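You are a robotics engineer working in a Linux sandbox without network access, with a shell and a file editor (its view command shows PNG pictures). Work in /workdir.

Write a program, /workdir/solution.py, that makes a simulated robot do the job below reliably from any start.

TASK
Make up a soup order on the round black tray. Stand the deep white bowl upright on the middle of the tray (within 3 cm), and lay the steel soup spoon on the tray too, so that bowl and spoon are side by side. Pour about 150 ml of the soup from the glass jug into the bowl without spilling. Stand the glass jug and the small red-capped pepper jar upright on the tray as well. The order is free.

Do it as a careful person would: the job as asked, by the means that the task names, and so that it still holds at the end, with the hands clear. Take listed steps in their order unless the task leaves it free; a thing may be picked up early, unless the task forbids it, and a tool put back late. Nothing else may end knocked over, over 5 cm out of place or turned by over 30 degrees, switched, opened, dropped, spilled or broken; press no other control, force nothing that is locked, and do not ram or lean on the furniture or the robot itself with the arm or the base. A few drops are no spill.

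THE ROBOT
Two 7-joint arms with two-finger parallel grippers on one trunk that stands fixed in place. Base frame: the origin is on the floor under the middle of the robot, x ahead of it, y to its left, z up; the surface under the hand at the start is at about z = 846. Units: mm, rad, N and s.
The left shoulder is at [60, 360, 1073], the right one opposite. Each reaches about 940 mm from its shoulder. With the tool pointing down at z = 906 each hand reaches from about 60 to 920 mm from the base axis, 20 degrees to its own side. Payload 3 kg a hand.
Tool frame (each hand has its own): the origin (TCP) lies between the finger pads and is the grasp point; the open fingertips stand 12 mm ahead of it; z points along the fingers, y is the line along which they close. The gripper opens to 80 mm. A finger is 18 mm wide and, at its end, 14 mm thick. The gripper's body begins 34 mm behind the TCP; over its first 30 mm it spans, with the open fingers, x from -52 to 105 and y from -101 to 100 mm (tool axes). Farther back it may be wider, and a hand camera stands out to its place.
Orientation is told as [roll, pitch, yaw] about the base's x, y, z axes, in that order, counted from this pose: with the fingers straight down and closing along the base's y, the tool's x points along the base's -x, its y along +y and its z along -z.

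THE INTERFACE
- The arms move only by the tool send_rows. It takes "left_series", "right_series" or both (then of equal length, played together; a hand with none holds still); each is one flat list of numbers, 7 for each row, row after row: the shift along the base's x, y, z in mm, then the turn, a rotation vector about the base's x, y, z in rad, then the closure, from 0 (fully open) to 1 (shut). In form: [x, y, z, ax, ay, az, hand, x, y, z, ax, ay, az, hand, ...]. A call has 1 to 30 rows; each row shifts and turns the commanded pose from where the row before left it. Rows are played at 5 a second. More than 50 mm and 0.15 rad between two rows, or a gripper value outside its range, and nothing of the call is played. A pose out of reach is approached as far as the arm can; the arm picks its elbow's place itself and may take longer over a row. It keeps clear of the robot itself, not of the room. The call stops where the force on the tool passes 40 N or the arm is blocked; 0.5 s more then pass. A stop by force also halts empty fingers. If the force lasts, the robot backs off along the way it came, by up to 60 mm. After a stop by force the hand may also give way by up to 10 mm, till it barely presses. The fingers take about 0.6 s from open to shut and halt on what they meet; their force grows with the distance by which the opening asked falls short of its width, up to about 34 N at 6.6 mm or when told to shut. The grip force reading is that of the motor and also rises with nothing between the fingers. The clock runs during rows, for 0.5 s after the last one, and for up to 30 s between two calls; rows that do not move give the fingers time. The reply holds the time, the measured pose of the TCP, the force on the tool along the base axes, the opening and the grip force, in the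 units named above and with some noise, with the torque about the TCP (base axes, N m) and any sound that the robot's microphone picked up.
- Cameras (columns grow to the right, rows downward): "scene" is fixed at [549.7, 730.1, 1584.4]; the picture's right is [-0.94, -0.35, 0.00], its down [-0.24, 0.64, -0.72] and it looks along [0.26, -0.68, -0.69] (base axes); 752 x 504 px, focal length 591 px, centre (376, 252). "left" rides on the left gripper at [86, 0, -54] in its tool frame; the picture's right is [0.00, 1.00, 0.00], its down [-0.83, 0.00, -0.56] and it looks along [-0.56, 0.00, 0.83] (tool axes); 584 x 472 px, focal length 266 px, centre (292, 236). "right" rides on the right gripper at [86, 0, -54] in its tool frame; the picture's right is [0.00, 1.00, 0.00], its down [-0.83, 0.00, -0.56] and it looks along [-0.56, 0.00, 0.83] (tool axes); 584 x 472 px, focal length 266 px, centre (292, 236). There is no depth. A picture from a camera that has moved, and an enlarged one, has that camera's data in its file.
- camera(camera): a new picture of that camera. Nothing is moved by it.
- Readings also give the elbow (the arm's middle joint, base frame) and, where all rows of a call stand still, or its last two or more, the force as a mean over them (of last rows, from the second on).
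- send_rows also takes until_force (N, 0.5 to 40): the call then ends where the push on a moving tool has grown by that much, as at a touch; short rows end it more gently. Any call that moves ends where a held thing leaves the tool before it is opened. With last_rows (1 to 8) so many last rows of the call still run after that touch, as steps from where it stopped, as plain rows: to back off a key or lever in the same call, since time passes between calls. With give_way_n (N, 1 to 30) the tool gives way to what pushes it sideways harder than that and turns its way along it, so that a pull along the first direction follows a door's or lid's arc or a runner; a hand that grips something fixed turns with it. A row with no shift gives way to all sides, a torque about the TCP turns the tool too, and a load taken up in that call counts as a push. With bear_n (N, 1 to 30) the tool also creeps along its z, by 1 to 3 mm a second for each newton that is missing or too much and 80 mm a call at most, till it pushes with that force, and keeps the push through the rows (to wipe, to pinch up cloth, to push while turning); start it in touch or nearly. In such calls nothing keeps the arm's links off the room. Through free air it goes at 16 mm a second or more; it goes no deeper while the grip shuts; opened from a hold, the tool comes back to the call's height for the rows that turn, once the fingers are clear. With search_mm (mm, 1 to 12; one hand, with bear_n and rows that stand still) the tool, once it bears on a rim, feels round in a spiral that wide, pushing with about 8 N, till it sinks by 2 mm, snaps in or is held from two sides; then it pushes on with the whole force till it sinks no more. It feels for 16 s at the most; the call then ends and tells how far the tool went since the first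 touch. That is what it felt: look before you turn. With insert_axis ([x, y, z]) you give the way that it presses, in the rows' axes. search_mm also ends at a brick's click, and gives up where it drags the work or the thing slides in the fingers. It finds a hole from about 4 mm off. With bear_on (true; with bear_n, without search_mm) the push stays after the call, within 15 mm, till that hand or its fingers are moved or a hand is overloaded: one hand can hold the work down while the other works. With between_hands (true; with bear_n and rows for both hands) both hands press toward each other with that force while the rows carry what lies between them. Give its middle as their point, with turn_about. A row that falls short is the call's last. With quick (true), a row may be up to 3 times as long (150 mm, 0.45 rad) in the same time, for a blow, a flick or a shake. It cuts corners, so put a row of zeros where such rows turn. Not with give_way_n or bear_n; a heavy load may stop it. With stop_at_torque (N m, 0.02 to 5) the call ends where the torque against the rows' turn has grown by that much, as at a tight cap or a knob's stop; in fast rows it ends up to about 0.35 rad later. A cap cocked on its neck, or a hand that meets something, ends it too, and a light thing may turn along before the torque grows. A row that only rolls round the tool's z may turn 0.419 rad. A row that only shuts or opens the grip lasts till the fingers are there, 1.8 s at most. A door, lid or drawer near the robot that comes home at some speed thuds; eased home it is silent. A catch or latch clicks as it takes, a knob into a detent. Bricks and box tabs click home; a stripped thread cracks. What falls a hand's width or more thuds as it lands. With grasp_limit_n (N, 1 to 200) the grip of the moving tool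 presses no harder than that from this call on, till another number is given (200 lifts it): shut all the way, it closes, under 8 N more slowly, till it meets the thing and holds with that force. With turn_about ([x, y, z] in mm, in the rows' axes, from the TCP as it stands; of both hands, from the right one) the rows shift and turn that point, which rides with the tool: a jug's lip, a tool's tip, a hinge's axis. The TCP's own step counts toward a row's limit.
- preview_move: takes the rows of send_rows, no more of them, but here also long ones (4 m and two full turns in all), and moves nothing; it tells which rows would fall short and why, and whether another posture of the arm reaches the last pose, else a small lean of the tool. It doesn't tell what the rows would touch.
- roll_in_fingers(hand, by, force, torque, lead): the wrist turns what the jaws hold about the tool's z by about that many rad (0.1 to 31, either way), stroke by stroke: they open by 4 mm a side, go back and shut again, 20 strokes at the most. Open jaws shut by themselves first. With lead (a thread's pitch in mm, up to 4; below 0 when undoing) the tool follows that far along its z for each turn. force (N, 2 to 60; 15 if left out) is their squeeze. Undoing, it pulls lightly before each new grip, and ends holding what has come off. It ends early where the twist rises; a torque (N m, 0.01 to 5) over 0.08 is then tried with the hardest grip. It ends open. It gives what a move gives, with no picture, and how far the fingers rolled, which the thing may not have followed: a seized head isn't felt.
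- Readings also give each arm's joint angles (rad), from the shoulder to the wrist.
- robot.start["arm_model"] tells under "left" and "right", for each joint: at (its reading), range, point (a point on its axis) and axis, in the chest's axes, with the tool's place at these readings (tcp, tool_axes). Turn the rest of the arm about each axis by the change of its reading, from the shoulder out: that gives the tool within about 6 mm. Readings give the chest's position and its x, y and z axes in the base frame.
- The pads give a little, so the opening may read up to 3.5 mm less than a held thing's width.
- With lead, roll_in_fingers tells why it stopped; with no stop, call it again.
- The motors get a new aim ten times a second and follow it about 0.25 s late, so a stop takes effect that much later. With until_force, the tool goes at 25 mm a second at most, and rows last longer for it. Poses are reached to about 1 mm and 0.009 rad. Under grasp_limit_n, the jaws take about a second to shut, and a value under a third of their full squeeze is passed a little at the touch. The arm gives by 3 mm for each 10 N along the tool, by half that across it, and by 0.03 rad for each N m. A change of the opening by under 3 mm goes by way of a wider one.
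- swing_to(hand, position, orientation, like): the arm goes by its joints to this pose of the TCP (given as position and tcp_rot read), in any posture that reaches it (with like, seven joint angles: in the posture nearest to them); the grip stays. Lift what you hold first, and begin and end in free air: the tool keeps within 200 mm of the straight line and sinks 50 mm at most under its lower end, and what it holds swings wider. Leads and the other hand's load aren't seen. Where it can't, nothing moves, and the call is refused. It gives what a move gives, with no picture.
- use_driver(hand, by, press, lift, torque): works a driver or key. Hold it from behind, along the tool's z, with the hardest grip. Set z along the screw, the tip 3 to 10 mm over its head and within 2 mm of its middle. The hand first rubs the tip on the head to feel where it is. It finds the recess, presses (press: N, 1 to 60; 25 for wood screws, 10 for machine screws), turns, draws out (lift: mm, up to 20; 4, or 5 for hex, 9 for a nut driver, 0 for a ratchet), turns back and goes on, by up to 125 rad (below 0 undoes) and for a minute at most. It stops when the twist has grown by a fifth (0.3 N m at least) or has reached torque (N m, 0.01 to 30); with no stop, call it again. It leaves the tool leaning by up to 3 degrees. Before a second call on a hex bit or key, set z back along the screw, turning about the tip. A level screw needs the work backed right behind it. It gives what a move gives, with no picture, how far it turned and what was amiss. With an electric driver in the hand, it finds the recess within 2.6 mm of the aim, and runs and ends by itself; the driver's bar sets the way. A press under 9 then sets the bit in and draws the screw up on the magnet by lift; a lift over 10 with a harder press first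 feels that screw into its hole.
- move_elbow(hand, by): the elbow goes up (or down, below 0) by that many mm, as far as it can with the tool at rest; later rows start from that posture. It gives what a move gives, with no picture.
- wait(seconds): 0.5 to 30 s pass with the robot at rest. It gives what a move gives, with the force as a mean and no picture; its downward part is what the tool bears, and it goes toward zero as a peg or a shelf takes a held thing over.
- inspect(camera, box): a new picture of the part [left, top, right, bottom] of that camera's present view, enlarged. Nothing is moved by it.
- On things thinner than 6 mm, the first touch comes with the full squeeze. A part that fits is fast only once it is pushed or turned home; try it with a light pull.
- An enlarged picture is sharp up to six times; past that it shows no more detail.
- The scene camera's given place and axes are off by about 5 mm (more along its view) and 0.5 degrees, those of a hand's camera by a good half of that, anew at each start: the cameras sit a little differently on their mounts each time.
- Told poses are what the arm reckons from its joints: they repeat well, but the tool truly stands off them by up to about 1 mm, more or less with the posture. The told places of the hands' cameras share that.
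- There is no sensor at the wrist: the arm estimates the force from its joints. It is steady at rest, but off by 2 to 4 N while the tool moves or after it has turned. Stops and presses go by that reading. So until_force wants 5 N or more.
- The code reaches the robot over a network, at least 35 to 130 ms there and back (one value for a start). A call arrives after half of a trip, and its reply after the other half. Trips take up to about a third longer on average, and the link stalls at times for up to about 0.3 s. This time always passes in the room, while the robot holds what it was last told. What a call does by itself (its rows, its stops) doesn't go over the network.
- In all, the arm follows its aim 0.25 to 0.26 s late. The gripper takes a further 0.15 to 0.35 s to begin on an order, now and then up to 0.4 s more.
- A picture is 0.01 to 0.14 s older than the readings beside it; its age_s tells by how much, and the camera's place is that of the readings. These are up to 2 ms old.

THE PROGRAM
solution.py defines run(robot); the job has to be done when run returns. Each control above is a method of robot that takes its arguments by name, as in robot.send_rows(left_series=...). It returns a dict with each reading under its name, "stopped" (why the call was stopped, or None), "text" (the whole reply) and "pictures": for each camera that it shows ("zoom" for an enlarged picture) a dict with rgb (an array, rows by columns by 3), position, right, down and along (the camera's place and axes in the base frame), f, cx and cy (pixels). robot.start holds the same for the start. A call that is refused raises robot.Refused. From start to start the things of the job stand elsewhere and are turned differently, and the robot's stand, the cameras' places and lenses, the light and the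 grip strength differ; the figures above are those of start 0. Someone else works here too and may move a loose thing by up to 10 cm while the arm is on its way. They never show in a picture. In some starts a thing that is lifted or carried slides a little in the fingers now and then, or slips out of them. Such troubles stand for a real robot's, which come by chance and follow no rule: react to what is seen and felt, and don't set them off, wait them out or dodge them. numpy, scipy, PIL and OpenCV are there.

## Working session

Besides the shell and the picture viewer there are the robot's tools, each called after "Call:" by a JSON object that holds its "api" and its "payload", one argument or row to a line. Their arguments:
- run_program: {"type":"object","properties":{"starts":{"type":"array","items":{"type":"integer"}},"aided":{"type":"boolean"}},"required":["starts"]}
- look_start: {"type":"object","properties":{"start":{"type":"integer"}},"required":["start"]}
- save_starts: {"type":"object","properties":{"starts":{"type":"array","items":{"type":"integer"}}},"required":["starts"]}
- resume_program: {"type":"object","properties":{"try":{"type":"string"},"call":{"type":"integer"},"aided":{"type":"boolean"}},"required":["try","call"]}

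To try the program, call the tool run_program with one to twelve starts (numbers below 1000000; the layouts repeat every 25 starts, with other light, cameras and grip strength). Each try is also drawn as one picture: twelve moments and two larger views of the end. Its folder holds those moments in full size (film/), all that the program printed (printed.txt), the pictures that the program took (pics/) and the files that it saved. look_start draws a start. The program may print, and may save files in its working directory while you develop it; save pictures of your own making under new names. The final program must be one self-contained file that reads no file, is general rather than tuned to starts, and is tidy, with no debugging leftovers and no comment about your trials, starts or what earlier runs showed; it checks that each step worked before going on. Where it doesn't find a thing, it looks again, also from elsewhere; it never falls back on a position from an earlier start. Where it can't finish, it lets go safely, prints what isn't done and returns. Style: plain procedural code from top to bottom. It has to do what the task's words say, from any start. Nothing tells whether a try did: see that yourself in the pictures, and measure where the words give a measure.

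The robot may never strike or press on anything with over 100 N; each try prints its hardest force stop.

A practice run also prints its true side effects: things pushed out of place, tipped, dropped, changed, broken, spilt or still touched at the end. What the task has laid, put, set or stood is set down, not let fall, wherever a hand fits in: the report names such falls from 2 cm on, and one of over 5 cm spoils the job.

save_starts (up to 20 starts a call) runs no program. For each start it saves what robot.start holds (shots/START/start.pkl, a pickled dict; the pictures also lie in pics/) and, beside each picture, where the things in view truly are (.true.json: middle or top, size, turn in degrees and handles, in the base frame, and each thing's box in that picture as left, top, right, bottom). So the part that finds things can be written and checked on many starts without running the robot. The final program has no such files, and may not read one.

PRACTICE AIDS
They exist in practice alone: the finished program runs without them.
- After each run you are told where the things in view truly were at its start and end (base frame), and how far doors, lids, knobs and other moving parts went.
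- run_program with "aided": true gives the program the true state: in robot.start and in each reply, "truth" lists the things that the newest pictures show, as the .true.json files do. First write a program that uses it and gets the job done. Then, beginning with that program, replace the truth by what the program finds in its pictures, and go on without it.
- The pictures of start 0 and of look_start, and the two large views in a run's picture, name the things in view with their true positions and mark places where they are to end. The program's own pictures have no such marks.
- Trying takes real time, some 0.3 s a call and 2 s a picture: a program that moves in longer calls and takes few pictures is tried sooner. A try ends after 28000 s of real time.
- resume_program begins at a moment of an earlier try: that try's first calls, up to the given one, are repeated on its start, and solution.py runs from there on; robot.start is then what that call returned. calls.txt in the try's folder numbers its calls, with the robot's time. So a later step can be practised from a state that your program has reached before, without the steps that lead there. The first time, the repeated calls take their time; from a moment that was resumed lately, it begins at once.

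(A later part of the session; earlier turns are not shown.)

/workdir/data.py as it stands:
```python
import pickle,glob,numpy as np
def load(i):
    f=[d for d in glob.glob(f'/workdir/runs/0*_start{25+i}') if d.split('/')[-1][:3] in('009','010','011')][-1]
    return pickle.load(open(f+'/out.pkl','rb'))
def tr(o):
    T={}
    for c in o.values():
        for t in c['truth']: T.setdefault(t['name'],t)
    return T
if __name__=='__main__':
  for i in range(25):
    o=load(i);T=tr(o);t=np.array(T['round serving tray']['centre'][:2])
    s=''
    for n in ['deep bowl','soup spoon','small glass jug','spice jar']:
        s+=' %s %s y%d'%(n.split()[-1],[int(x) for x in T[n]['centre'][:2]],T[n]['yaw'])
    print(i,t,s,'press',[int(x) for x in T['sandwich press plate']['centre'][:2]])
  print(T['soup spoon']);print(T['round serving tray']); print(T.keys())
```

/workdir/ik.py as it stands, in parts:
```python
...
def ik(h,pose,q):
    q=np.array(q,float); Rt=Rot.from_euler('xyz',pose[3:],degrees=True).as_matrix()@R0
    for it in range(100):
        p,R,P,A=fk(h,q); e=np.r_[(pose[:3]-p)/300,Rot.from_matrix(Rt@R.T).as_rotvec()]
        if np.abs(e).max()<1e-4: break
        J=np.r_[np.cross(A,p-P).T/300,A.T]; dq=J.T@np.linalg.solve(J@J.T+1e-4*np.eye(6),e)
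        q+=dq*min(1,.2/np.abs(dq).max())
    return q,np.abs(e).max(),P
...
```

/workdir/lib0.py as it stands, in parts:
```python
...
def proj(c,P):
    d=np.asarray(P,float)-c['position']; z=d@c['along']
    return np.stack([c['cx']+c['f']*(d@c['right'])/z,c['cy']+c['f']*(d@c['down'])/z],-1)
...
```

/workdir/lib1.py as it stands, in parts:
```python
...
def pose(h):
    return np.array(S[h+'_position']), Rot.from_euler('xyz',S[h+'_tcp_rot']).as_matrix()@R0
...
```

```bash
cd /workdir && python - <<'E'
from ik import *
np.set_printoptions(precision=2,suppress=True,linewidth=200)
for T in [(670,-55),(670,-155),(670,-255),(720,-255),(620,-505)]:
    for a in (50,70):
      for like in ([-1.0,.65,.9,2.45,1.8,1.0,.3],[-1.2,.9,1.1,2.45,1.7,.9,.2]):
        g=np.array([T[0]-113,T[1]+65,969,90,90,a-90.]); q,e,P=ik('right',g,like)
        for k in range(20): q,e,P=ik('right',g,q+.5*(np.array(like)-q))
        d=np.radians(a-90); p=np.array([T[0]-57*np.cos(d),T[1]-57*np.sin(d),1039,90,176,a-90.]); q2=q
        for f in np.linspace(0,1,12): q2,e2,P2=ik('right',g+(p-g)*f,q2)
        print(T,a,q,q2,P[3].round(),P2[3].round())
E
```

```text
(670, -55) 50 [-0.56  0.6   1.09  2.34  2.67  0.91 -0.27] [-0.84  1.09  1.43  2.09  2.64  0.43  0.85] [ 277. -409. 1312.] [ 311. -519. 1209.]
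(670, -55) 50 [-0.68  0.78  1.2   2.32  2.65  0.83 -0.43] [-0.86  1.33  1.49  2.05  2.77  0.34  0.51] [ 298. -452. 1278.] [ 323. -540. 1142.]
(670, -55) 70 [-0.6   0.67  1.09  2.25  2.1   0.8   0.09] [-0.85  0.79  1.34  2.15  1.82  0.58  1.82] [ 288. -428. 1297.] [ 278. -486. 1282.]
(670, -55) 70 [-0.72  0.87  1.23  2.22  2.04  0.64 -0.01] [-0.9   1.07  1.48  2.13  1.7   0.34  1.75] [ 307. -472. 1256.] [ 299. -530. 1217.]
(670, -155) 50 [-0.85  0.48  1.16  2.49  2.46  0.96 -0.08] [-1.1   0.89  1.47  2.25  2.32  0.48  1.29] [ 231. -441. 1339.] [ 247. -548. 1264.]
(670, -155) 50 [-1.    0.72  1.29  2.46  2.42  0.81 -0.26] [-1.11  1.26  1.54  2.17  2.47  0.25  0.86] [ 249. -507. 1295.] [ 268. -594. 1166.]
(670, -155) 70 [-0.85  0.55  1.1   2.39  1.9   0.94  0.24] [-1.04  0.53  1.24  2.27  1.71  0.89  2.01] [ 245. -460. 1322.] [ 221. -478. 1332.]
(670, -155) 70 [-1.    0.79  1.27  2.37  1.81  0.73  0.17] [-1.14  0.77  1.4   2.26  1.58  0.67  1.99] [ 256. -520. 1279.] [ 231. -535. 1289.]
(670, -255) 50 [-1.11  0.35  1.17  2.59  2.2   1.06  0.12] [-1.33  0.53  1.42  2.38  2.04  0.77  1.76] [ 190. -452. 1358.] [ 180. -507. 1339.]
(670, -255) 50 [-1.31  0.69  1.35  2.55  2.13  0.8  -0.06] [-1.37  1.09  1.57  2.31  1.96  0.32  1.48] [ 194. -547. 1305.] [ 197. -618. 1219.]
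(670, -255) 70 [-1.05  0.46  1.04  2.45  1.68  1.1   0.36] [-1.13  0.39  1.08  2.29  1.58  1.15  2.11] [ 210. -478. 1338.] [ 192. -471. 1350.]
(670, -255) 70 [-1.24  0.69  1.25  2.45  1.56  0.87  0.35] [-1.3   0.58  1.29  2.29  1.46  0.96  2.12] [ 205. -545. 1299.] [ 188. -524. 1325.]
(720, -255) 50 [-0.99  0.49  1.07  2.42  2.15  0.96  0.12] [-1.15  0.65  1.29  2.2   1.96  0.68  1.78] [ 221. -473. 1334.] [ 217. -519. 1311.]
(720, -255) 50 [-1.17  0.74  1.26  2.39  2.09  0.75 -0.01] [-1.24  1.05  1.49  2.16  1.86  0.35  1.62] [ 224. -543. 1289.] [ 229. -595. 1225.]
(720, -255) 70 [-0.95  0.57  0.97  2.29  1.63  1.03  0.42] [-0.98  0.51  0.97  2.12  1.52  1.08  2.17] [ 238. -490. 1314.] [ 226. -484. 1326.]
(720, -255) 70 [-1.11  0.75  1.17  2.29  1.51  0.85  0.42] [-1.11  0.64  1.14  2.13  1.42  0.95  2.18] [ 234. -541. 1281.] [ 223. -521. 1306.]
(620, -505) 50 [-1.45  0.24  0.81  2.57  1.54  1.4   0.4 ] [-1.42  0.21  0.84  2.38  1.58  1.38  2.12] [ 135. -482. 1366.] [ 139. -467. 1371.]
(620, -505) 50 [-1.85  0.46  1.21  2.58  1.42  1.17  0.42] [-1.77  0.38  1.24  2.38  1.47  1.2   2.12] [  89. -540. 1344.] [ 107. -516. 1356.]
(620, -505) 70 [-1.36  0.4   0.72  2.36  1.16  1.5   0.53] [-1.26  0.39  0.65  2.13  1.19  1.6   2.23] [ 152. -525. 1339.] [ 162. -516. 1341.]
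(620, -505) 70 [-1.62  0.54  0.99  2.37  1.05  1.35  0.59] [-1.47  0.47  0.88  2.14  1.12  1.5   2.26] [ 119. -564. 1321.] [ 142. -542. 1332.]
```

```bash
mkdir -p /workdir/src && cd /workdir/src && cat > a_head.py <<'E'
"""Make up a soup order on the round tray.

The hands survey the counter, then bring spoon, bowl, jug and jar to their places on the
tray one at a time, surveying again after each. Last, the right hand pours, and the amount
is read from the soup's level in the jug.

Lengths are in mm and angles in degrees. A pose is [x, y, z, roll, pitch, yaw] of the TCP.
A thing's place is [x, y, z of its foot, yaw]; the yaw points to the spoon's head or to the
jug's handle.
"""
import cv2
import numpy as np
from scipy import ndimage
from scipy.spatial.transform import Rotation

# ---------------------------------------------------------------- the robot

SIDE = {'left': 1, 'right': -1}
TOOL_DOWN = np.diag([-1.0, 1.0, -1.0])
HOME = {hand: np.array([420.0, 520.0 * side, 1160, 0, 0, 0]) for hand, side in SIDE.items()}
HOME_JOINTS = [-0.42, -0.5, 0.0, 2.3, 0.0, 1.35, -0.42]
POUR_JOINTS = [-0.7, 0.1, 0.7, 2.3, 2.2, 1.0, 0.4]
FULL_OPEN = 80.0
STAND_OFF = 50.0

# ---------------------------------------------------------------- the things

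COUNTER_Z = 850.0
TRAY_FLOOR, TRAY_RIM, TRAY_FLAT, TRAY_RADIUS = 8.0, 18.0, 167.0, 186.0
PORTION_ML = 150.0

# Upright cylinders that enclose each thing: offset along its yaw, radius, bottom, top.
CYLINDERS = {
    'spoon': [(82, 15, 0, 16), (65, 19, 0, 16), (48, 15, 0, 16), (22, 9, 0, 14), (0, 9, 0, 14),
              (-22, 9, 0, 12), (-44, 10, 0, 10), (-66, 10, 0, 8), (-88, 10, 0, 8)],
    'bowl': [(0, 62, 0, 15), (0, 74, 15, 40), (0, 84, 40, 66)],
    'jug': [(0, 42, 0, 90), (0, 34, 90, 148), (44, 7, 45, 128), (57, 7, 60, 125)],
    'jar': [(0, 30, 0, 100), (0, 26, 100, 135)],
}
OPENING = {'spoon': 38.0, 'bowl': 48.0, 'jug': FULL_OPEN, 'jar': FULL_OPEN}
HELD_WIDTH = {'spoon': (1.5, 20), 'bowl': (1.5, 16), 'jug': (56, 70), 'jar': (43, 57)}
CARRY_HEIGHT = {'spoon': 36.0, 'bowl': 44.0, 'jug': 32.0, 'jar': 32.0}

# The rest of the kitchen as boxes (x, y, z ranges), from the sandwich press and the counter.
FURNITURE = [
    (-140, 140, -158, 158, 0, 119),        # sandwich press
    (-198, -130, -118, 118, 0, 100),       # its handle
    (32, 245, -805, -494, 0, 220),         # stack of plates
    (-170, 170, 255, 565, 0, 215),         # toaster
    (220, 400, -1500, 1500, 0, 900),       # wall and sockets
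    (10, 400, -1500, 1500, 475, 900),      # shelf
]
COUNTER_FRONT = -286.0
E
cat > b_motion.py <<'E'


# ---------------------------------------------------------------- geometry

def heading(angle):
    angle = np.radians(angle)
    return np.stack([np.cos(angle), np.sin(angle)], -1)


def bearing(vector):
    return np.degrees(np.arctan2(vector[..., 1], vector[..., 0]))


def wrapped(angle):
    return (angle + 180.0) % 360.0 - 180.0


def length(vector):
    return np.linalg.norm(vector, axis=-1)


def unit(vector):
    return vector / np.maximum(length(vector), 1e-9)[..., None]


def across(vector, axis):
    """The unit vector along the part of vector that is square to the unit axis."""
    return unit(vector - np.sum(vector * axis, -1, keepdims=True) * axis)


def placed(points, place):
    """Points of a thing's own frame in the base frame; both arguments broadcast."""
    c, s = np.moveaxis(heading(place[..., 3]), -1, 0)
    x, y, z = np.moveaxis(points[..., :3], -1, 0)
    return place[..., :3] + np.stack(np.broadcast_arrays(c * x - s * y, s * x + c * y, z), -1)


def turn_of(poses):
    return Rotation.from_euler('xyz', poses[..., 3:], degrees=True)


def tool_axes(poses):
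    return turn_of(poses).as_matrix() @ TOOL_DOWN


def shifted(poses, shift):
    moved = np.array(poses, float)
    moved[..., :3] += shift
    return moved


def backed(poses, by):
    return shifted(poses, -by * tool_axes(poses)[..., 2])


def shoulder(hand):
    return np.array([60.0, 360.0 * SIDE[hand], 1073.0])


# ---------------------------------------------------------------- moving

def call(bot, control, **arguments):
    reply = getattr(bot['robot'], control)(**arguments)
    bot['now'].update(reply)
    return reply


def rows_through(bot, hand, poses):
    """The flat list of rows that takes the hand from where it is through the poses."""
    points = np.vstack([bot['now'][hand + '_position'], poses[:, :3]])
    turns = Rotation.from_euler(
        'xyz', np.vstack([bot['now'][hand + '_tcp_rot'], np.radians(poses[:, 3:])]))
    closure = np.full((len(poses), 1), 1 - bot['opening'][hand] / FULL_OPEN)
    rows = np.hstack([np.diff(points, axis=0), (turns[1:] * turns[:-1].inv()).as_rotvec(), closure])
    return rows.ravel().tolist()


def in_steps(corners, step, turn):
    """The poses along the corners, at most so many mm and degrees apart."""
    poses = []
    for a, b in zip(corners, corners[1:]):
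        count = max(1, length(b[:3] - a[:3]) / step, np.abs(b[3:] - a[3:]).sum() / turn)
        poses.extend(np.linspace(a, b, int(np.ceil(count)) + 1)[1:])
    return np.array(poses)


def move_hands(bot, ways, step=42.0, turn=7.0, **options):
    """Takes each hand through its list of poses. False where the move was stopped."""
    ways = {hand: in_steps([bot['aim'][hand], *way], step, turn) for hand, way in ways.items()}
    count = max(len(way) for way in ways.values())
    for part in np.array_split(np.arange(count), -(-count // 30)):
        poses = {hand: way[np.minimum(part, len(way) - 1)] for hand, way in ways.items()}
        series = {hand + '_series': rows_through(bot, hand, poses[hand]) for hand in ways}
        reply = call(bot, 'send_rows', **series, **options)
        for hand, way in poses.items():
            if reply['stopped']:
                turn_now = Rotation.from_euler('xyz', reply[hand + '_tcp_rot'])
                nearest = way[np.argmin((turn_of(way) * turn_now.inv()).magnitude())]
                bot['aim'][hand] = np.r_[reply[hand + '_position'], nearest[3:]]
            else:
                bot['aim'][hand] = way[-1]
        if reply['stopped']:
            return False
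    return True


def move(bot, hand, *poses, **options):
    return move_hands(bot, {hand: poses}, **options)


def in_reach(bot, hand, corners):
    poses = in_steps([bot['aim'][hand], *corners], 400.0, 100.0)
    try:
        reply = bot['robot'].preview_move(**{hand + '_series': rows_through(bot, hand, poses)})
    except bot['robot'].Refused:
        return False
    return 'fall short' not in reply['text']


def swing(bot, hand, pose, joints):
    try:
        reply = call(bot, 'swing_to', hand=hand, position=pose[:3].tolist(),
                     orientation=np.radians(pose[3:]).tolist(), like=joints)
    except bot['robot'].Refused:
        return False
    bot['aim'][hand] = pose
    if reply['stopped']:
        bot['aim'][hand] = np.r_[reply[hand + '_position'], np.degrees(reply[hand + '_tcp_rot'])]
    return not reply['stopped']


def set_fingers(bot, hand, opening):
    """Opens or shuts the fingers and gives the width at which they come to rest."""
    bot['opening'][hand] = opening
    call(bot, 'send_rows', **{hand + '_series': [0, 0, 0, 0, 0, 0, 1 - opening / FULL_OPEN]})
    return bot['now'][hand + '_gripper_width']


def holds(bot, hand, name):
    least, most = HELD_WIDTH[name]
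    return least < bot['now'][hand + '_gripper_width'] < most
E
cat > d_plan.py <<'E'


# ---------------------------------------------------------------- room for the hand

BLOCKED, IMPOSSIBLE = 1e3, 1e5


def foot_height(world, xy):
    return COUNTER_Z + TRAY_FLOOR * (length(xy - world['tray'][:2]) < TRAY_FLAT)


def solids_of(name, place):
    """A solid is [x, y, z, half x, half y, half z, radius, radius of its ring]."""
    return np.array([[*placed(np.array([s, 0, (low + high) / 2]), place), 0, 0,
                      (high - low) / 2, radius, 0] for s, radius, low, high in CYLINDERS[name]])


def loose_solids(world, but=None):
    solids = [solids_of(name, world[name]) for name in CYLINDERS if name in world and name != but]
    return np.vstack([np.empty((0, 8)), *solids])


def fixed_solids(world):
    boxes = np.reshape(FURNITURE, (-1, 3, 2))
    solids = np.c_[boxes.mean(2) + world['press'][:3], np.ptp(boxes, axis=2) / 2,
                   np.zeros((len(boxes), 2))]
    rim = [*world['tray'][:3], 0, 0, TRAY_RIM - 3, 7, TRAY_RADIUS - 7]
    return np.vstack([solids, rim])


def hand_parts(opening):
    """A part is [x, y, z in the tool frame, rounding, upright radius, upright half height]."""
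    balls = [(0, y, -55, 22) for y in (-75, -45, -15, 15, 45, 75)]
    balls += [(0, y, -82, 31) for y in (-72, -25, 25, 72)]
    balls += [(90, 0, -62, 30), (58, 0, -88, 26), (0, 0, -135, 50), (55, 0, -135, 34)]
    for side in (-1, 1):
        balls += [(0, side * (opening / 2 + out), z, radius)
                  for out, z, radius in ((6, 3, 10), (12, -20, 14))]
        balls += [(0, side * 90, -46, 14)]
    return np.c_[balls, np.zeros((len(balls), 2))]


def load_parts(name, place, grasp):
    solids = solids_of(name, place)
    centres = (solids[:, :3] - grasp[:3]) @ tool_axes(grasp)
    return np.c_[centres, np.zeros(len(solids)), solids[:, 6], solids[:, 5]]


def arm_at(hand, poses):
    """Balls round wrist and forearm with the elbow up, and how far the arm is from its limits."""
    axes, root = tool_axes(poses), shoulder(hand)
    along = axes[:, :, 2]
    wrist = knuckle = poses[:, :3] - 207 * along
    for _ in range(3):
        out, span = unit(wrist - root), np.clip(length(wrist - root), 100, 718)[:, None]
        up = across(np.array([0, 0, 1.0]), out)
        ahead = (span ** 2 + 327 ** 2 - 393 ** 2) / (2 * span)
        elbow = root + ahead * out + np.sqrt(327 ** 2 - ahead ** 2) * up
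        forearm = unit(wrist - elbow - 82 * across(up, unit(wrist - elbow)))
        inward = -across(forearm, along)
        wrist = knuckle + 88 * inward
    rough = poses[:, 5] - bearing(wrist - root)
    twist = SIDE[hand] * (rough + wrapped(bearing(np.einsum('ni,nij->nj', inward, axes)) - rough))
    bend = np.degrees(np.arccos(np.clip(np.sum(forearm * along, 1), -1, 1)))
    span = length(wrist - root)
    margin = np.min([716 - span, span - 300, 2 * (twist + 205), 2 * (115 - twist),
                     2 * (bend - 10)], axis=0)
    bulge = wrist - 30 * forearm + 65 * SIDE[hand] * np.cross(inward, along)
    centres = np.stack([knuckle, wrist, bulge, wrist - 130 * forearm, wrist - 250 * forearm], 1)
    return centres, margin


def gaps(centres, sizes, solids):
    """For each set of centres, the least gap between the parts there and the solids."""
    centres, sizes, solids = (np.asarray(a, np.float32) for a in (centres, sizes, solids))
    least = np.full(len(centres), 1e3)
    for solid in solids:
        x, y, z = np.moveaxis(np.abs(centres - solid[:3]) - solid[3:6], -1, 0)
        level = np.abs(np.hypot(np.maximum(x, 0), np.maximum(y, 0)) - solid[7])
        level += np.minimum(np.maximum(x, y), 0) - solid[6] - sizes[:, 1]
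        z = z - sizes[:, 2]
        gap = np.hypot(np.maximum(level, 0), np.maximum(z, 0)) + np.minimum(np.maximum(level, z), 0)
        least = np.minimum(least, (gap - sizes[:, 0]).min(1))
    return least


def swept(hand, poses, parts):
    """Centres and sizes of all that moves with the hand, and the arm's margin, at each pose."""
    arm, margin = arm_at(hand, poses)
    centres = poses[:, None, :3] + np.einsum('nij,kj->nki', tool_axes(poses), parts[:, :3])
    sizes = np.vstack([parts[:, 3:], [[60, 0, 0]] * arm.shape[1]])
    return np.concatenate([centres, arm], 1), sizes, margin


def pose_costs(hand, poses, parts, world, but=None):
    """How tight each pose is; BLOCKED by a loose thing, IMPOSSIBLE by furniture or reach."""
    centres, sizes, margin = swept(hand, poses, parts)
    loose = gaps(centres, sizes, loose_solids(world, but))
    fixed = gaps(centres, sizes, fixed_solids(world))
    tight = sum((np.maximum(0, 25 - gap) / 5) ** 2 for gap in (loose, fixed, margin * 0.6 + 5))
    return tight + BLOCKED * (loose < 4) + IMPOSSIBLE * ((fixed < 3) | (margin < 0))


def route(hand, first, last, parts, world, load=None):
    """Two poses to pass between first and last, and the way's cost. A load is kept level."""
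    random = np.random.default_rng(0)
    best = np.array([[*(first + share * (last - first))[:3], share] for share in (0.33, 0.67)])
    lowest = [min(first[0], last[0]) - (15 if load else 100), -np.inf, min(first[2], last[2]), 0]
    for spread in (1.0, 1.0, 0.6, 0.3, 0.15):
        tries = best + spread * random.normal(size=(36, 2, 4)) * [80, 80, 0 if load else 70, 0.4]
        tries[0] = best
        tries = np.clip(tries, lowest, [np.inf, np.inf, np.inf, 1])
        corners = np.tile([first, first, first, last], (len(tries), 1, 1))
        corners[:, 1:3] += tries[..., 3:] * (last - first)
        corners[:, 1:3, :3] = tries[..., :3]
        poses = np.linspace(corners[:, :-1], corners[:, 1:], 12, axis=2)
        costs = pose_costs(hand, poses.reshape(-1, 6), parts, world, load).reshape(len(tries), 3, -1)
        legs = length(np.diff(corners, axis=1) * [1, 1, 1, 2, 2, 2])
        total = costs.max((1, 2)) + np.sum(legs * (1 + costs.mean(2) / 5), 1) / 60
        choice = np.argmin(total)
        best = tries[choice]
    return list(corners[choice, 1:3]), costs[choice].max() + legs[choice].sum() / 60


# ---------------------------------------------------------------- planning a transfer

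def grasps_of(name):
    """TCP poses in the thing's own frame, and how much less each is to be trusted."""
    if name == 'spoon':
        table = [((s, 0, 15 + abs(pitch) / 12 + abs(roll) / 2, roll, pitch, yaw),
                  abs(s) / 4 + abs(pitch) / 5 + abs(roll))
                 for s in (12, 0, -15, -30) for yaw in (0, 180)
                 for pitch in (0, -20, 20, -35, 35) for roll in (0, -8, 8)]
    elif name == 'bowl':
        table = []
        for roll in (20, -20, 30, -30):
            for pitch in (0, -20, 20):
                closing = tool_axes(np.array([0, 0, 0, roll, pitch, 0.0]))[:2, 1]
                table.append(((*(-71 * np.sign(roll) * unit(closing)), 48, roll, pitch, 0),
                              abs(roll) - 20 + abs(pitch) / 3))
    elif name == 'jug':
        table = [((0, 0, 128, 0, pitch, half + skew), (skew / 15) ** 2 + abs(pitch) / 3)
                 for half in (0, 180) for skew in (0, -20, 20, -40, 40) for pitch in (0, -15, 15)]
    else:
        table = [((0, 0, 124, 0, pitch, 0), (pitch / 20) ** 2)
                 for pitch in (0, -20, 20, -35, 35, -50, 50, -62, 62)]
    return np.array([pose for pose, _ in table], float), np.array([cost for _, cost in table])


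def stances(hand, name, places, world):
    """Every way of gripping the thing at the places: which place, TCP poses and their costs."""
    grasps, _ = grasps_of(name)
    turns = np.arange(-270, 271, 15) if name in ('bowl', 'jar') else np.array([-360, 0, 360])
    which = np.repeat(np.arange(len(places)), len(turns))
    turned = np.array(places)[which]
    turned[:, 3] = wrapped(turned[:, 3]) + np.tile(turns, len(places))
    poses = np.tile(grasps, (len(turned), 1, 1))
    poses[..., :3] = placed(grasps, turned[:, None])
    poses[..., 5] += turned[:, None, 3]
    flat, parts = poses.reshape(-1, 6), hand_parts(OPENING[name])
    costs = np.maximum(pose_costs(hand, flat, parts, world, name),
                       pose_costs(hand, backed(flat, STAND_OFF), parts, world, name))
    return which, poses, costs.reshape(poses.shape[:2])


def plan_transfer(bot, world, name, goals):
    """The best way to bring a thing to one of the goals (place, cost); None where none is in reach."""
    plans = []
    for hand in SIDE:
        _, picks, pick_costs = stances(hand, name, [world[name]], world)
        which, puts, put_costs = stances(hand, name, [place for place, _ in goals], world)
        put_costs += np.array([cost for _, cost in goals])[which, None]
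        for g, trust in enumerate(grasps_of(name)[1]):
            costs = (trust + pick_costs[:, None, g] + put_costs[None, :, g]
                     + np.abs(picks[:, None, g, 5] - puts[None, :, g, 5]) / 40
                     + np.abs(picks[:, None, g, 5]) / 90)
            for i in np.argsort(costs.min(1))[:3:2]:
                j = np.argmin(costs[i])
                plans.append({'name': name, 'hand': hand, 'pick': picks[i, g], 'put': puts[j, g],
                              'goal': goals[which[j]][0], 'cost': costs[i, j]})
    routed = []
    for plan in sorted(plans, key=lambda plan: plan['cost'])[:14]:
        best = min([IMPOSSIBLE] + [other['cost'] for other in routed])
        if plan['cost'] + 20 > best:
            break
        hand, pick, put = plan['hand'], plan['pick'], plan['put']
        parts = np.vstack([hand_parts(HELD_WIDTH[name][1]), load_parts(name, world[name], pick)])
        height = COUNTER_Z + CARRY_HEIGHT[name]
        lifted = shifted(pick, [0, 0, height - world[name][2]])
        arrived = shifted(put, [0, 0, height - plan['goal'][2]])
        between, cost = route(hand, lifted, arrived, parts, world, name)
        plan.update(carry=[lifted, *between, arrived], parts=parts, cost=plan['cost'] + cost)
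        if plan['cost'] < best:
            ready = backed(pick, STAND_OFF)
            between, cost = route(hand, bot['aim'][hand], ready, hand_parts(OPENING[name]), world)
            plan['approach'] = [*between, ready]
            whole = [*plan['approach'], pick, *plan['carry'], put, backed(put, STAND_OFF)]
            if (cost < BLOCKED or plan['cost'] >= BLOCKED) and in_reach(bot, hand, whole):
                routed.append(plan)
    return min(routed, key=lambda plan: plan['cost'], default=None)


def pouring_bearing(jug):
    """The way the right hand best points when it takes the jug from the side."""
    return bearing(jug[:3] - shoulder('right')) + 30


def tray_goals(world, name):
    """Places on the tray with their costs: bowl in the middle, spoon right of it, the rest left."""
    middle = np.r_[world['tray'][:2], COUNTER_Z + TRAY_FLOOR, 0]
    if name == 'bowl':
        return [(middle + [5, -6, 0, 0], 0)]
    if name == 'spoon':
        return [(middle + [*(123 * heading(off - 90)), 0, off + flip], abs(off) / 3 + flip / 60)
                for off in (0, -15, 15, -30, 30) for flip in (0, 180)]
    if name == 'jar':
        return [(middle + [*(128 * heading(78 + off)), 0, 0], abs(off) / 3) for off in (0, -12, 12)]
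    jug = middle + [*(128 * heading(148)), 0, 0]
    return [(jug + [0, 0, 0, pouring_bearing(jug) + off], abs(off) / 2) for off in (0, -12, 12)]


def counter_goals(world, name, plan=None):
    """Free places on the counter that both hands reach, out of the way of the given plan."""
    solids = np.vstack([fixed_solids(world), loose_solids(world, name)])
    sweep = None
    if plan:
        way = [backed(plan['pick'], STAND_OFF), plan['pick'], *plan['carry'], plan['put']]
        sweep = swept(plan['hand'], in_steps(way, 25.0, 12.0), plan['parts'])[:2]
    goals = []
    for x in world['press'][0] + COUNTER_FRONT + np.arange(55, 380, 35):
        for y in world['tray'][1] + np.arange(200, 800, 35):
            for turn in (0,) if name in ('bowl', 'jar') else (0, -60, 60, 180):
                place = np.array([x, y, COUNTER_Z, world[name][3] + turn])
                own = solids_of(name, place)
                room = gaps(own[None, :, :3], own[:, [7, 6, 5]], solids)[0]
                if sweep:
                    room = min(room, gaps(*sweep, own).min())
                away = length(place[:2] - world[name][:2])
                if room > 15 and away > 40 and own[:, 0].min() > world['press'][0] + COUNTER_FRONT:
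                    central = length(place[:2] - [620, 0]) / (40 if plan else 8)
                    goals.append((place, max(0, 60 - room) / 3 + away / 30 + central + abs(turn) / 60))
    return sorted(goals, key=lambda goal: goal[1])[:16]


def next_transfer(bot, world, wanted):
    """A transfer to the tray, or else one that clears the way or brings a thing in reach."""
    waits_for = {'bowl': 'spoon', 'jar': 'bowl'}
    wanted = [name for name in wanted if waits_for.get(name) not in wanted]
    plans = {}
    for name in wanted:
        plans[name] = plan_transfer(bot, world, name, tray_goals(world, name))
        if plans[name] and plans[name]['cost'] < BLOCKED:
            return plans[name]
    for name, plan in plans.items():
        for _ in range(3):
            if plan:
                way = [backed(plan['pick'], STAND_OFF), plan['pick'], *plan['carry'], plan['put']]
                sweep = swept(plan['hand'], in_steps(way, 25.0, 12.0), plan['parts'])[:2]
                others = [other for other in CYLINDERS if other in world and other != plan['name']]
                name = min(others, key=lambda n: gaps(*sweep, solids_of(n, world[n])).min())
            goals = counter_goals(world, name, plan)
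            plan = plan_transfer(bot, world, name, goals) if goals else None
            if not plan:
                break
            if plan['cost'] < BLOCKED:
                return plan
    return None
E
cd /workdir && cat > tplan.py <<'E'
import sys,time,data
exec(''.join(open('src/'+f).read() for f in ('a_head.py','b_motion.py','d_plan.py')))
np.set_printoptions(precision=0,suppress=True,linewidth=200)
def in_reach(*a): return True
def world_of(T):
    w={}
    for k,n in dict(tray='round serving tray',bowl='deep bowl',spoon='soup spoon',jug='small glass jug',jar='spice jar').items():
        w[k]=np.array([*T[n]['centre'][:2],850,T[n]['yaw'] if k in('spoon','jug') else 0])
    w['jug'][:2]-=11*heading(w['jug'][3]); w['press']=w['tray']+[166,655,0,0]
    return w
import pickle,os
if not os.path.exists('worlds.pkl'): pickle.dump([world_of(data.tr(data.load(i))) for i in range(25)],open('worlds.pkl','wb'))
W=pickle.load(open('worlds.pkl','rb'))
def sim(w,v=False):
    bot={'aim':dict(HOME)}; wanted=['spoon','bowl','jug','jar']; s=''
    for k in range(9):
        if not wanted: break
        p=next_transfer(bot,w,wanted)
        if not p: s+=' STUCK'+str(wanted); break
        w[p['name']]=p['goal']; park=p['goal'][2]<851
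        if not park: wanted.remove(p['name'])
        elif p['name'] not in wanted: wanted.append(p['name'])
        s+=' | %s%s %s c%d %s>%d'%('PARK ' if park else '',p['name'],p['hand'][0],p['cost'],p['pick'][3:].astype(int).tolist(),p['put'][5])
        if v: print(p['name'],p['goal'],np.array(p['approach']+p['carry']))
    return s
if __name__=='__main__':
  for i in map(int,sys.argv[1:]) if sys.argv[1:] else range(25):
    t=time.time(); s=sim(W[i],len(sys.argv)==2); print(i,'%.0fs'%(time.time()-t),s,flush=True)
E
python tplan.py
```

```text
0 9s  | spoon r c19 [0, 0, 40]>0 | bowl l c10 [-20, 0, 15]>15 | jar l c36 [0, -50, 0]>0 STUCK['jug']
1 4s  | jug l c14 [0, 0, -100]>49 | spoon r c32 [-8, 0, 89]>180 | bowl r c18 [20, 0, -30]>-30 | jar l c13 [0, -20, -15]>-30
2 3s  | spoon r c34 [0, 20, 107]>0 | bowl r c13 [20, 0, -30]>-45 | jug l c40 [0, 15, -35]>63 | jar r c7 [0, -20, -30]>-30
3 2s  | spoon r c14 [0, 0, -4]>0 | bowl l c10 [-20, 0, 45]>45 | jug l c26 [0, 0, -87]>53 | jar l c10 [0, 20, -135]>-150
4 2s  | spoon r c33 [8, 0, 27]>0 | bowl l c10 [-20, 0, 45]>45 | jug l c20 [0, 0, -80]>-130 | jar l c13 [0, 20, -120]>-165
5 10s  | spoon r c12 [0, 0, 9]>0 | bowl l c27 [20, 0, -90]>-105 | jar l c10 [0, -20, 45]>15 STUCK['jug']
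6 9s  | spoon r c53 [8, 20, -6]>0 | bowl r c11 [20, 0, -45]>-30 | jar r c6 [0, 0, 0]>0 STUCK['jug']
7 9s  | spoon r c15 [0, 0, 70]>0 | bowl r c11 [20, 0, -30]>-30 | jar l c8 [0, -20, 15]>15 STUCK['jug']
8 10s  | spoon r c64 [8, -20, 70]>180 | bowl l c10 [20, 0, -105]>-105 | jar r c7 [0, 0, 0]>0 STUCK['jug']
9 3s  | spoon r c17 [0, 0, 88]>180 | bowl l c10 [-20, 0, 45]>45 | jug l c27 [0, 0, -54]>-110 | jar l c13 [0, 35, 105]>90
10 7s  | spoon r c16 [0, 0, 90]>180 | bowl l c8 [20, 0, -75]>-75 | jug l c25 [0, 0, -90]>53 STUCK['jar']
11 2s  | spoon r c16 [0, 0, 90]>180 | bowl l c10 [-20, 0, 30]>30 | jug l c24 [0, 0, -84]>49 | jar l c26 [0, 50, -165]>-180
12 10s  | spoon r c13 [0, 0, 35]>0 | bowl l c10 [-20, 0, 30]>30 | jar r c9 [0, -20, 15]>15 STUCK['jug']
13 2s  | spoon r c17 [0, 0, 30]>180 | bowl l c10 [-20, 0, 15]>15 | jug l c20 [0, 0, 67]>58 | jar l c21 [0, -35, 0]>-75
14 10s  | spoon r c13 [0, 0, -42]>0 | bowl l c10 [-20, 0, 30]>30 | jar l c28 [0, -50, 45]>15 STUCK['jug']
15 3s  | spoon r c29 [0, 20, 223]>0 | bowl l c40 [30, 0, -90]>-90 | jug l c21 [0, 0, -76]>-126 | jar l c9 [0, -20, -30]>-30
16 2s  | spoon r c16 [0, 0, 89]>180 | bowl l c10 [-20, 0, 45]>45 | jug l c21 [0, 0, -13]>49 | jar l c11 [0, 20, -120]>-165
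17 3s  | spoon r c30 [0, 20, 209]>0 | bowl l c14 [-20, 0, 60]>45 | jug l c33 [0, -15, -89]>-112 | jar l c15 [0, -35, -15]>-75
18 2s  | spoon l c26 [0, 0, -45]>-15 | bowl l c10 [-20, 0, 15]>15 | jug l c27 [0, 0, -98]>66 | jar l c17 [0, 35, -165]>-165
19 9s  | spoon r c12 [0, 0, -15]>0 | bowl l c6 [-20, 0, 45]>45 | jar l c37 [0, 50, 120]>105 STUCK['jug']
20 2s  | spoon r c17 [0, 0, 90]>180 | bowl l c10 [-20, 0, 45]>45 | jug l c24 [0, 0, -90]>49 | jar l c13 [0, 35, 90]>90
21 2s  | spoon r c15 [0, 0, -8]>0 | bowl r c10 [-20, 0, 15]>15 | jug r c26 [0, 0, 52]>180 | jar r c30 [0, 62, 195]>105
22 2s  | spoon r c13 [0, 0, 3]>0 | bowl r c7 [20, 0, -30]>-30 | jug r c25 [0, 0, 77]>0 | jar r c29 [0, 62, 195]>105
23 8s  | spoon r c15 [0, 0, -58]>0 | bowl l c10 [-20, 0, 45]>45 | jar l c19 [0, -50, 0]>0 STUCK['jug']
24 4s  | spoon r c15 [0, 0, 2]>0 | bowl l c10 [-20, 0, 30]>30 | jar r c9 [0, 0, -45]>-45 | jug l c29 [0, 0, -94]>49
```

```bash
cd /workdir && cat > m4.py <<'E'
import data,cv2,numpy as np
from lib0 import proj
def rect(c,z,x0,x1,y0,y1,s):
    X,Y=np.meshgrid(np.arange(x1,x0,-1/s),np.arange(y1,y0,-1/s),indexing='ij')
    u=proj(c,np.stack([X,Y,X*0+z],-1)).astype(np.float32)
    im=cv2.remap(c['rgb'][:,:,::-1].copy(),u[...,0],u[...,1],cv2.INTER_CUBIC)
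    return im
def grid(im,x0,x1,y0,y1,s,ox,oy,st=20):
    for x in range(x0,x1,st): cv2.line(im,(0,int((x1-x)*s)),(im.shape[1],int((x1-x)*s)),(0,255,0),1); cv2.putText(im,str(x-ox),(0,int((x1-x)*s)),0,.4,(0,255,255))
    for y in range(y0,y1,st): cv2.line(im,(int((y1-y)*s),0),(int((y1-y)*s),im.shape[0]),(0,255,0),1); cv2.putText(im,str(y-oy),(int((y1-y)*s),10),0,.4,(0,255,255))
    return im
if __name__=='__main__':
  o=data.load(9);T=data.tr(o)
  for n in T:
    if 'press' in n: print(T[n])
  ims=[]
  for z in (935,955):
    a=(596,996,200,600,2)
    im=np.mean([rect(o[k],z,*a) for k in ('s2','s3','j0','j1','j2')],0).astype(np.uint8)
    im=cv2.convertScaleAbs(im,alpha=1.5)
    ims.append(cv2.addWeighted(grid(im.copy(),*a,836,400),.4,im,.6,0))
  cv2.imwrite('v/a.png',np.hstack(ims))
E
python m4.py; python - <<'E'
import pickle,numpy as np
W=pickle.load(open('/workdir/worlds.pkl','rb'))
for i,w in enumerate(W): print(i,(w['jug']-w['press']).round()[[0,1,3]],(w['jar']-w['press'])[:2],end='; ')
E
```

```text
{'name': 'sandwich press switch', 'centre': [699.0, 290.0, 878.0], 'handles': [[697.0, 290.0, 871.0]], 'moves': 'turns', 'axis': [0.0, -1.0, 0.0], 'pivot': [701.0, 290.0, 878.0], 'now': -7.0, 'shut_open': [-7.0, 7.0]}
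{'name': 'sandwich press plate', 'centre': [813.0, 400.0, 943.0], 'handles': [[653.0, 400.0, 935.0]], 'moves': 'turns', 'axis': [0.0, 1.0, 0.0], 'pivot': [954.0, 400.0, 921.0], 'now': -0.0, 'shut_open': [0.0, 100.0]}
{'name': 'sandwich press', 'centre': [836.0, 400.0, 884.0], 'size': [300.0, 263.0, 67.0], 'yaw': -90.0, 'tilt': 0, 'foot_top_z': [850.0, 917.0]}
0 [-224. -152. -112.] [ 141. -249.]; 1 [-209. -287. -100.] [  41. -261.]; 2 [-243. -102.  -55.] [-117. -318.]; 3 [-248. -138.  -87.] [ -16. -226.]; 4 [-242. -253.  100.] [  -9. -215.]; 5 [-224. -105.  -77.] [ -84. -227.]; 6 [-237.  -22.  128.] [-205. -326.]; 7 [-210. -156.  -63.] [ -57. -250.]; 8 [-239.  -84.  107.] [-265. -282.]; 9 [-249.  -19.  106.] [   9. -219.]; 10 [-206. -200.  -90.] [-216. -110.]; 11 [-256. -155.  -84.] [ 102. -231.]; 12 [-235.  -55.  -90.] [-263. -180.]; 13 [-242. -190.   67.] [ 103. -228.]; 14 [-233.   -7. -156.] [  76. -215.]; 15 [-235. -188.  104.] [ -90. -233.]; 16 [-249. -125.  -13.] [ -27. -220.]; 17 [-239. -140.   71.] [  33. -252.]; 18 [-221. -162.  -98.] [ 106. -234.]; 19 [-201. -139.   99.] [  29. -207.]; 20 [-206. -200.  -90.] [ -24. -209.]; 21 [-236. -188. -108.] [ 170. -312.]; 22 [-250. -128.   97.] [ 165. -297.]; 23 [-230. -126.  -64.] [  88. -246.]; 24 [-253.  -86.  -94.] [-257. -208.]; 
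```

View /workdir/v/a.png

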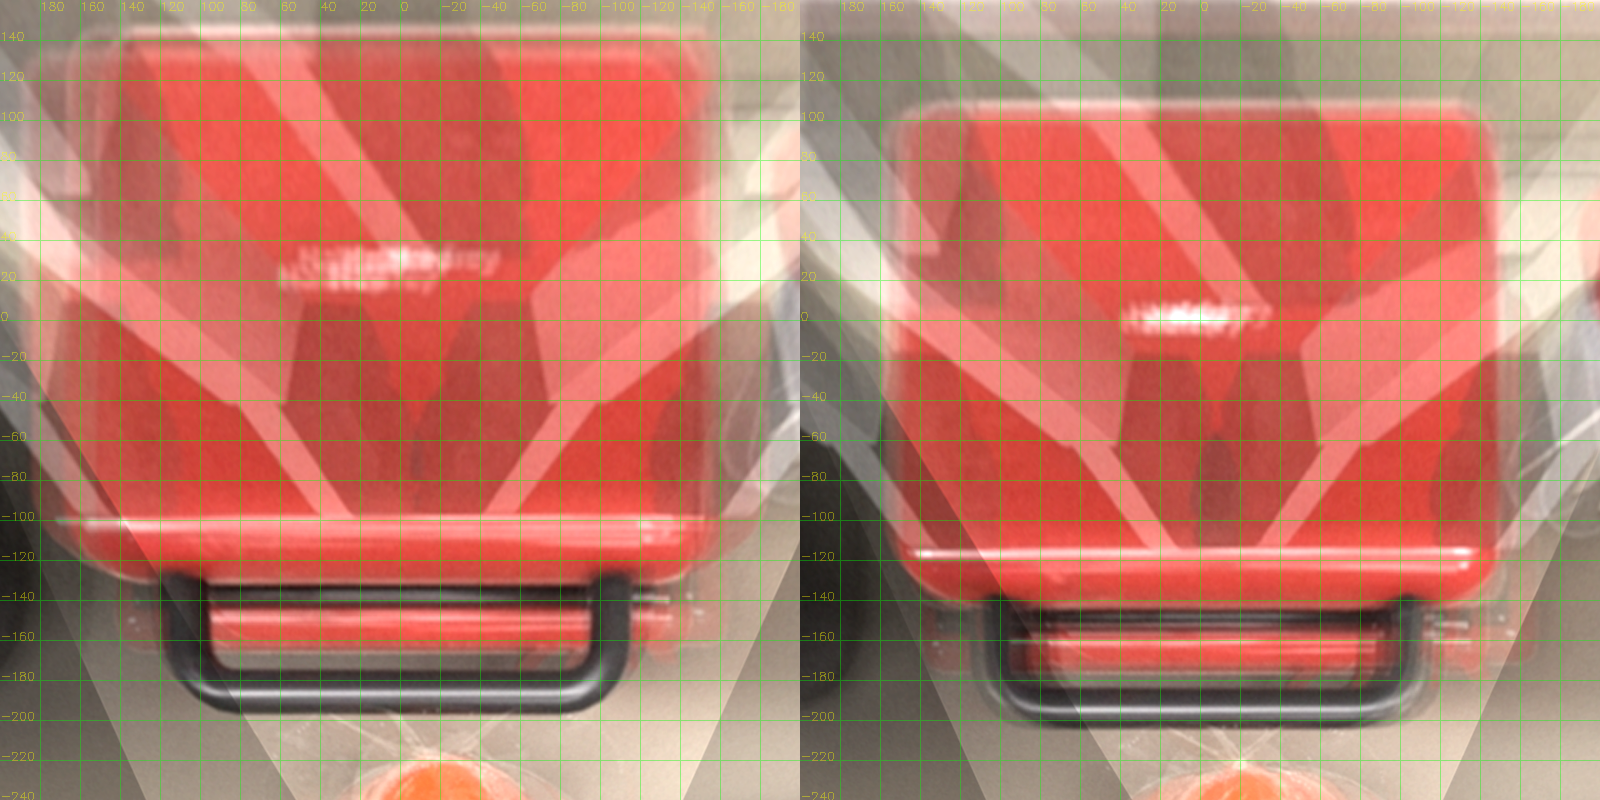

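```bash
cd /workdir && python - <<'E'
import re
s=open('src/a_head.py').read()
a=s.index('# The rest of the kitchen'); b=s.index('COUNTER_FRONT')
s=s[:a]+'''# The rest of the kitchen, from the foot of the sandwich press: x, y, z ranges, corner radius.
FURNITURE = [
    (-135, 135, -153, 153, 0, 118, 25),     # sandwich press
    (-195, -110, -115, 115, 0, 97, 35),     # its handle
    (32, 245, -805, -494, 0, 220, 15),      # stack of plates
    (-170, 170, 255, 565, 0, 215, 0),       # toaster
    (220, 400, -1500, 1500, 0, 900, 0),     # wall and sockets
    (10, 400, -1500, 1500, 475, 900, 0),    # shelf
]
'''+s[b:]
open('src/a_head.py','w').write(s)
s=open('src/d_plan.py').read()
a=s.index('    boxes = np.reshape(FURNITURE'); b=s.index("    rim = [*world")
s=s[:a]+'''    boxes = np.array(FURNITURE, float)
    low, high, corner = boxes[:, 0:6:2], boxes[:, 1:6:2], boxes[:, 6:]
    solids = np.c_[(low + high) / 2 + world['press'][:3], (high - low) / 2 - corner * [1, 1, 0],
                   corner, 0 * corner]
'''+s[b:]
s=s.replace('''        lifted = shifted(pick, [0, 0, height - world[name][2]])
''','''        aside = np.array([(x, y, height - world[name][2]) for x in (0, -14, 14) for y in (0, -14, 14)])
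        lifts = shifted(np.tile(pick, (len(aside), 1)), aside)
        lifted = lifts[np.argmin(pose_costs(hand, lifts, parts, world, name) + length(aside) / 2)]
''')
open('src/d_plan.py','w').write(s)
E
python tplan.py
```

```text
0 2s  | spoon r c19 [0, 0, 40]>0 | bowl l c5 [-20, 0, 15]>15 | jug l c27 [0, 0, 68]>-121 | jar l c32 [0, -50, -15]>-90
1 4s  | jug l c14 [0, 0, -100]>49 | spoon r c32 [-8, 0, 89]>180 | bowl r c16 [20, 0, -30]>-30 | jar l c11 [0, -20, -15]>-30
2 2s  | spoon r c34 [0, 20, 107]>0 | bowl r c9 [20, 0, -30]>-45 | jug l c35 [0, -15, -75]>23 | jar r c7 [0, -20, -30]>-30
3 2s  | spoon r c14 [0, 0, -4]>0 | bowl l c6 [-20, 0, 45]>45 | jug l c25 [0, 0, -87]>53 | jar l c10 [0, 20, -150]>-150
4 2s  | spoon r c33 [8, 0, 27]>0 | bowl l c6 [-20, 0, 45]>45 | jug l c20 [0, 0, -80]>-130 | jar l c13 [0, 20, -135]>-165
5 2s  | spoon r c12 [0, 0, 9]>0 | bowl l c24 [20, 0, -90]>-105 | jug l c27 [0, 0, -77]>49 | jar l c9 [0, -20, -30]>-30
6 2s  | spoon r c45 [8, 20, -6]>0 | bowl r c6 [20, 0, -45]>-30 | jug l c26 [0, 0, -52]>-126 | jar r c6 [0, 0, 0]>0
7 2s  | spoon r c15 [0, 0, 70]>0 | bowl r c6 [20, 0, -30]>-30 | jug l c23 [0, 0, -63]>49 | jar l c8 [0, -20, -30]>-30
8 2s  | spoon r c62 [-8, 0, 70]>0 | bowl l c9 [20, 0, -105]>-105 | jug l c25 [0, 0, -73]>-130 | jar r c7 [0, 0, 0]>0
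9 2s  | spoon r c17 [0, 0, 88]>180 | bowl l c6 [-20, 0, 45]>45 | jug l c25 [0, 0, -74]>-130 | jar l c12 [0, 20, -135]>-165
10 2s  | spoon r c16 [0, 0, 90]>180 | bowl l c8 [20, 0, -75]>-75 | jug l c24 [0, 0, -90]>53 | jar l c11 [0, 20, 45]>75
11 2s  | spoon r c16 [0, 0, 90]>180 | bowl l c6 [-20, 0, 30]>30 | jug l c24 [0, 0, -84]>49 | jar l c23 [0, 50, -165]>-180
12 5s  | spoon r c13 [0, 0, 35]>0 | bowl l c6 [-20, 0, 30]>30 | jar r c9 [0, -20, 15]>15 | jug l c28 [0, 0, -90]>49
13 2s  | spoon r c17 [0, 0, 30]>180 | bowl l c5 [-20, 0, 15]>15 | jug l c20 [0, 0, 67]>58 | jar l c18 [0, -35, 0]>-75
14 2s  | spoon r c13 [0, 0, -42]>0 | bowl l c6 [-20, 0, 30]>30 | jug l c27 [0, 0, 24]>-126 | jar l c22 [0, 35, -150]>-150
15 2s  | spoon r c29 [0, 20, 223]>0 | bowl l c30 [20, 0, -105]>-105 | jug l c21 [0, 0, -76]>-126 | jar l c8 [0, -20, -30]>-30
16 2s  | spoon r c16 [0, 0, 89]>180 | bowl l c6 [-20, 0, 45]>45 | jug l c21 [0, 0, -13]>49 | jar l c11 [0, 20, -135]>-165
17 2s  | spoon r c30 [0, 20, 209]>0 | bowl l c8 [-20, 0, 60]>45 | jug l c28 [0, -15, -89]>-112 | jar l c14 [0, -35, -15]>-75
18 2s  | spoon l c26 [0, 0, -45]>-15 | bowl l c5 [-20, 0, 15]>15 | jug l c27 [0, 0, -98]>66 | jar l c15 [0, -35, 0]>-75
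19 2s  | spoon r c12 [0, 0, -15]>0 | bowl l c6 [-20, 0, 45]>45 | jug l c25 [0, 0, -61]>-107 | jar l c29 [0, 50, 120]>90
20 2s  | spoon r c17 [0, 0, 90]>180 | bowl l c6 [-20, 0, 45]>45 | jug l c24 [0, 0, -90]>49 | jar l c12 [0, 20, -120]>-165
21 3s  | spoon r c15 [0, 0, -8]>0 | bowl r c5 [-20, 0, 15]>15 | jug r c26 [0, 0, 52]>180 | jar r c31 [0, 62, 195]>105
22 2s  | spoon r c13 [0, 0, 3]>0 | bowl r c7 [20, 0, -30]>-30 | jug r c23 [0, 0, 97]>20 | jar r c28 [0, 62, 195]>105
23 3s  | spoon r c15 [0, 0, -58]>0 | bowl l c6 [-20, 0, 45]>45 | jug r c31 [0, -15, 96]>203 | jar l c34 [0, -50, 0]>-90
24 5s  | spoon r c15 [0, 0, 2]>0 | bowl l c6 [-20, 0, 30]>30 | jug l c46 [0, 0, -94]>49 | jar r c8 [0, 0, 0]>0
```

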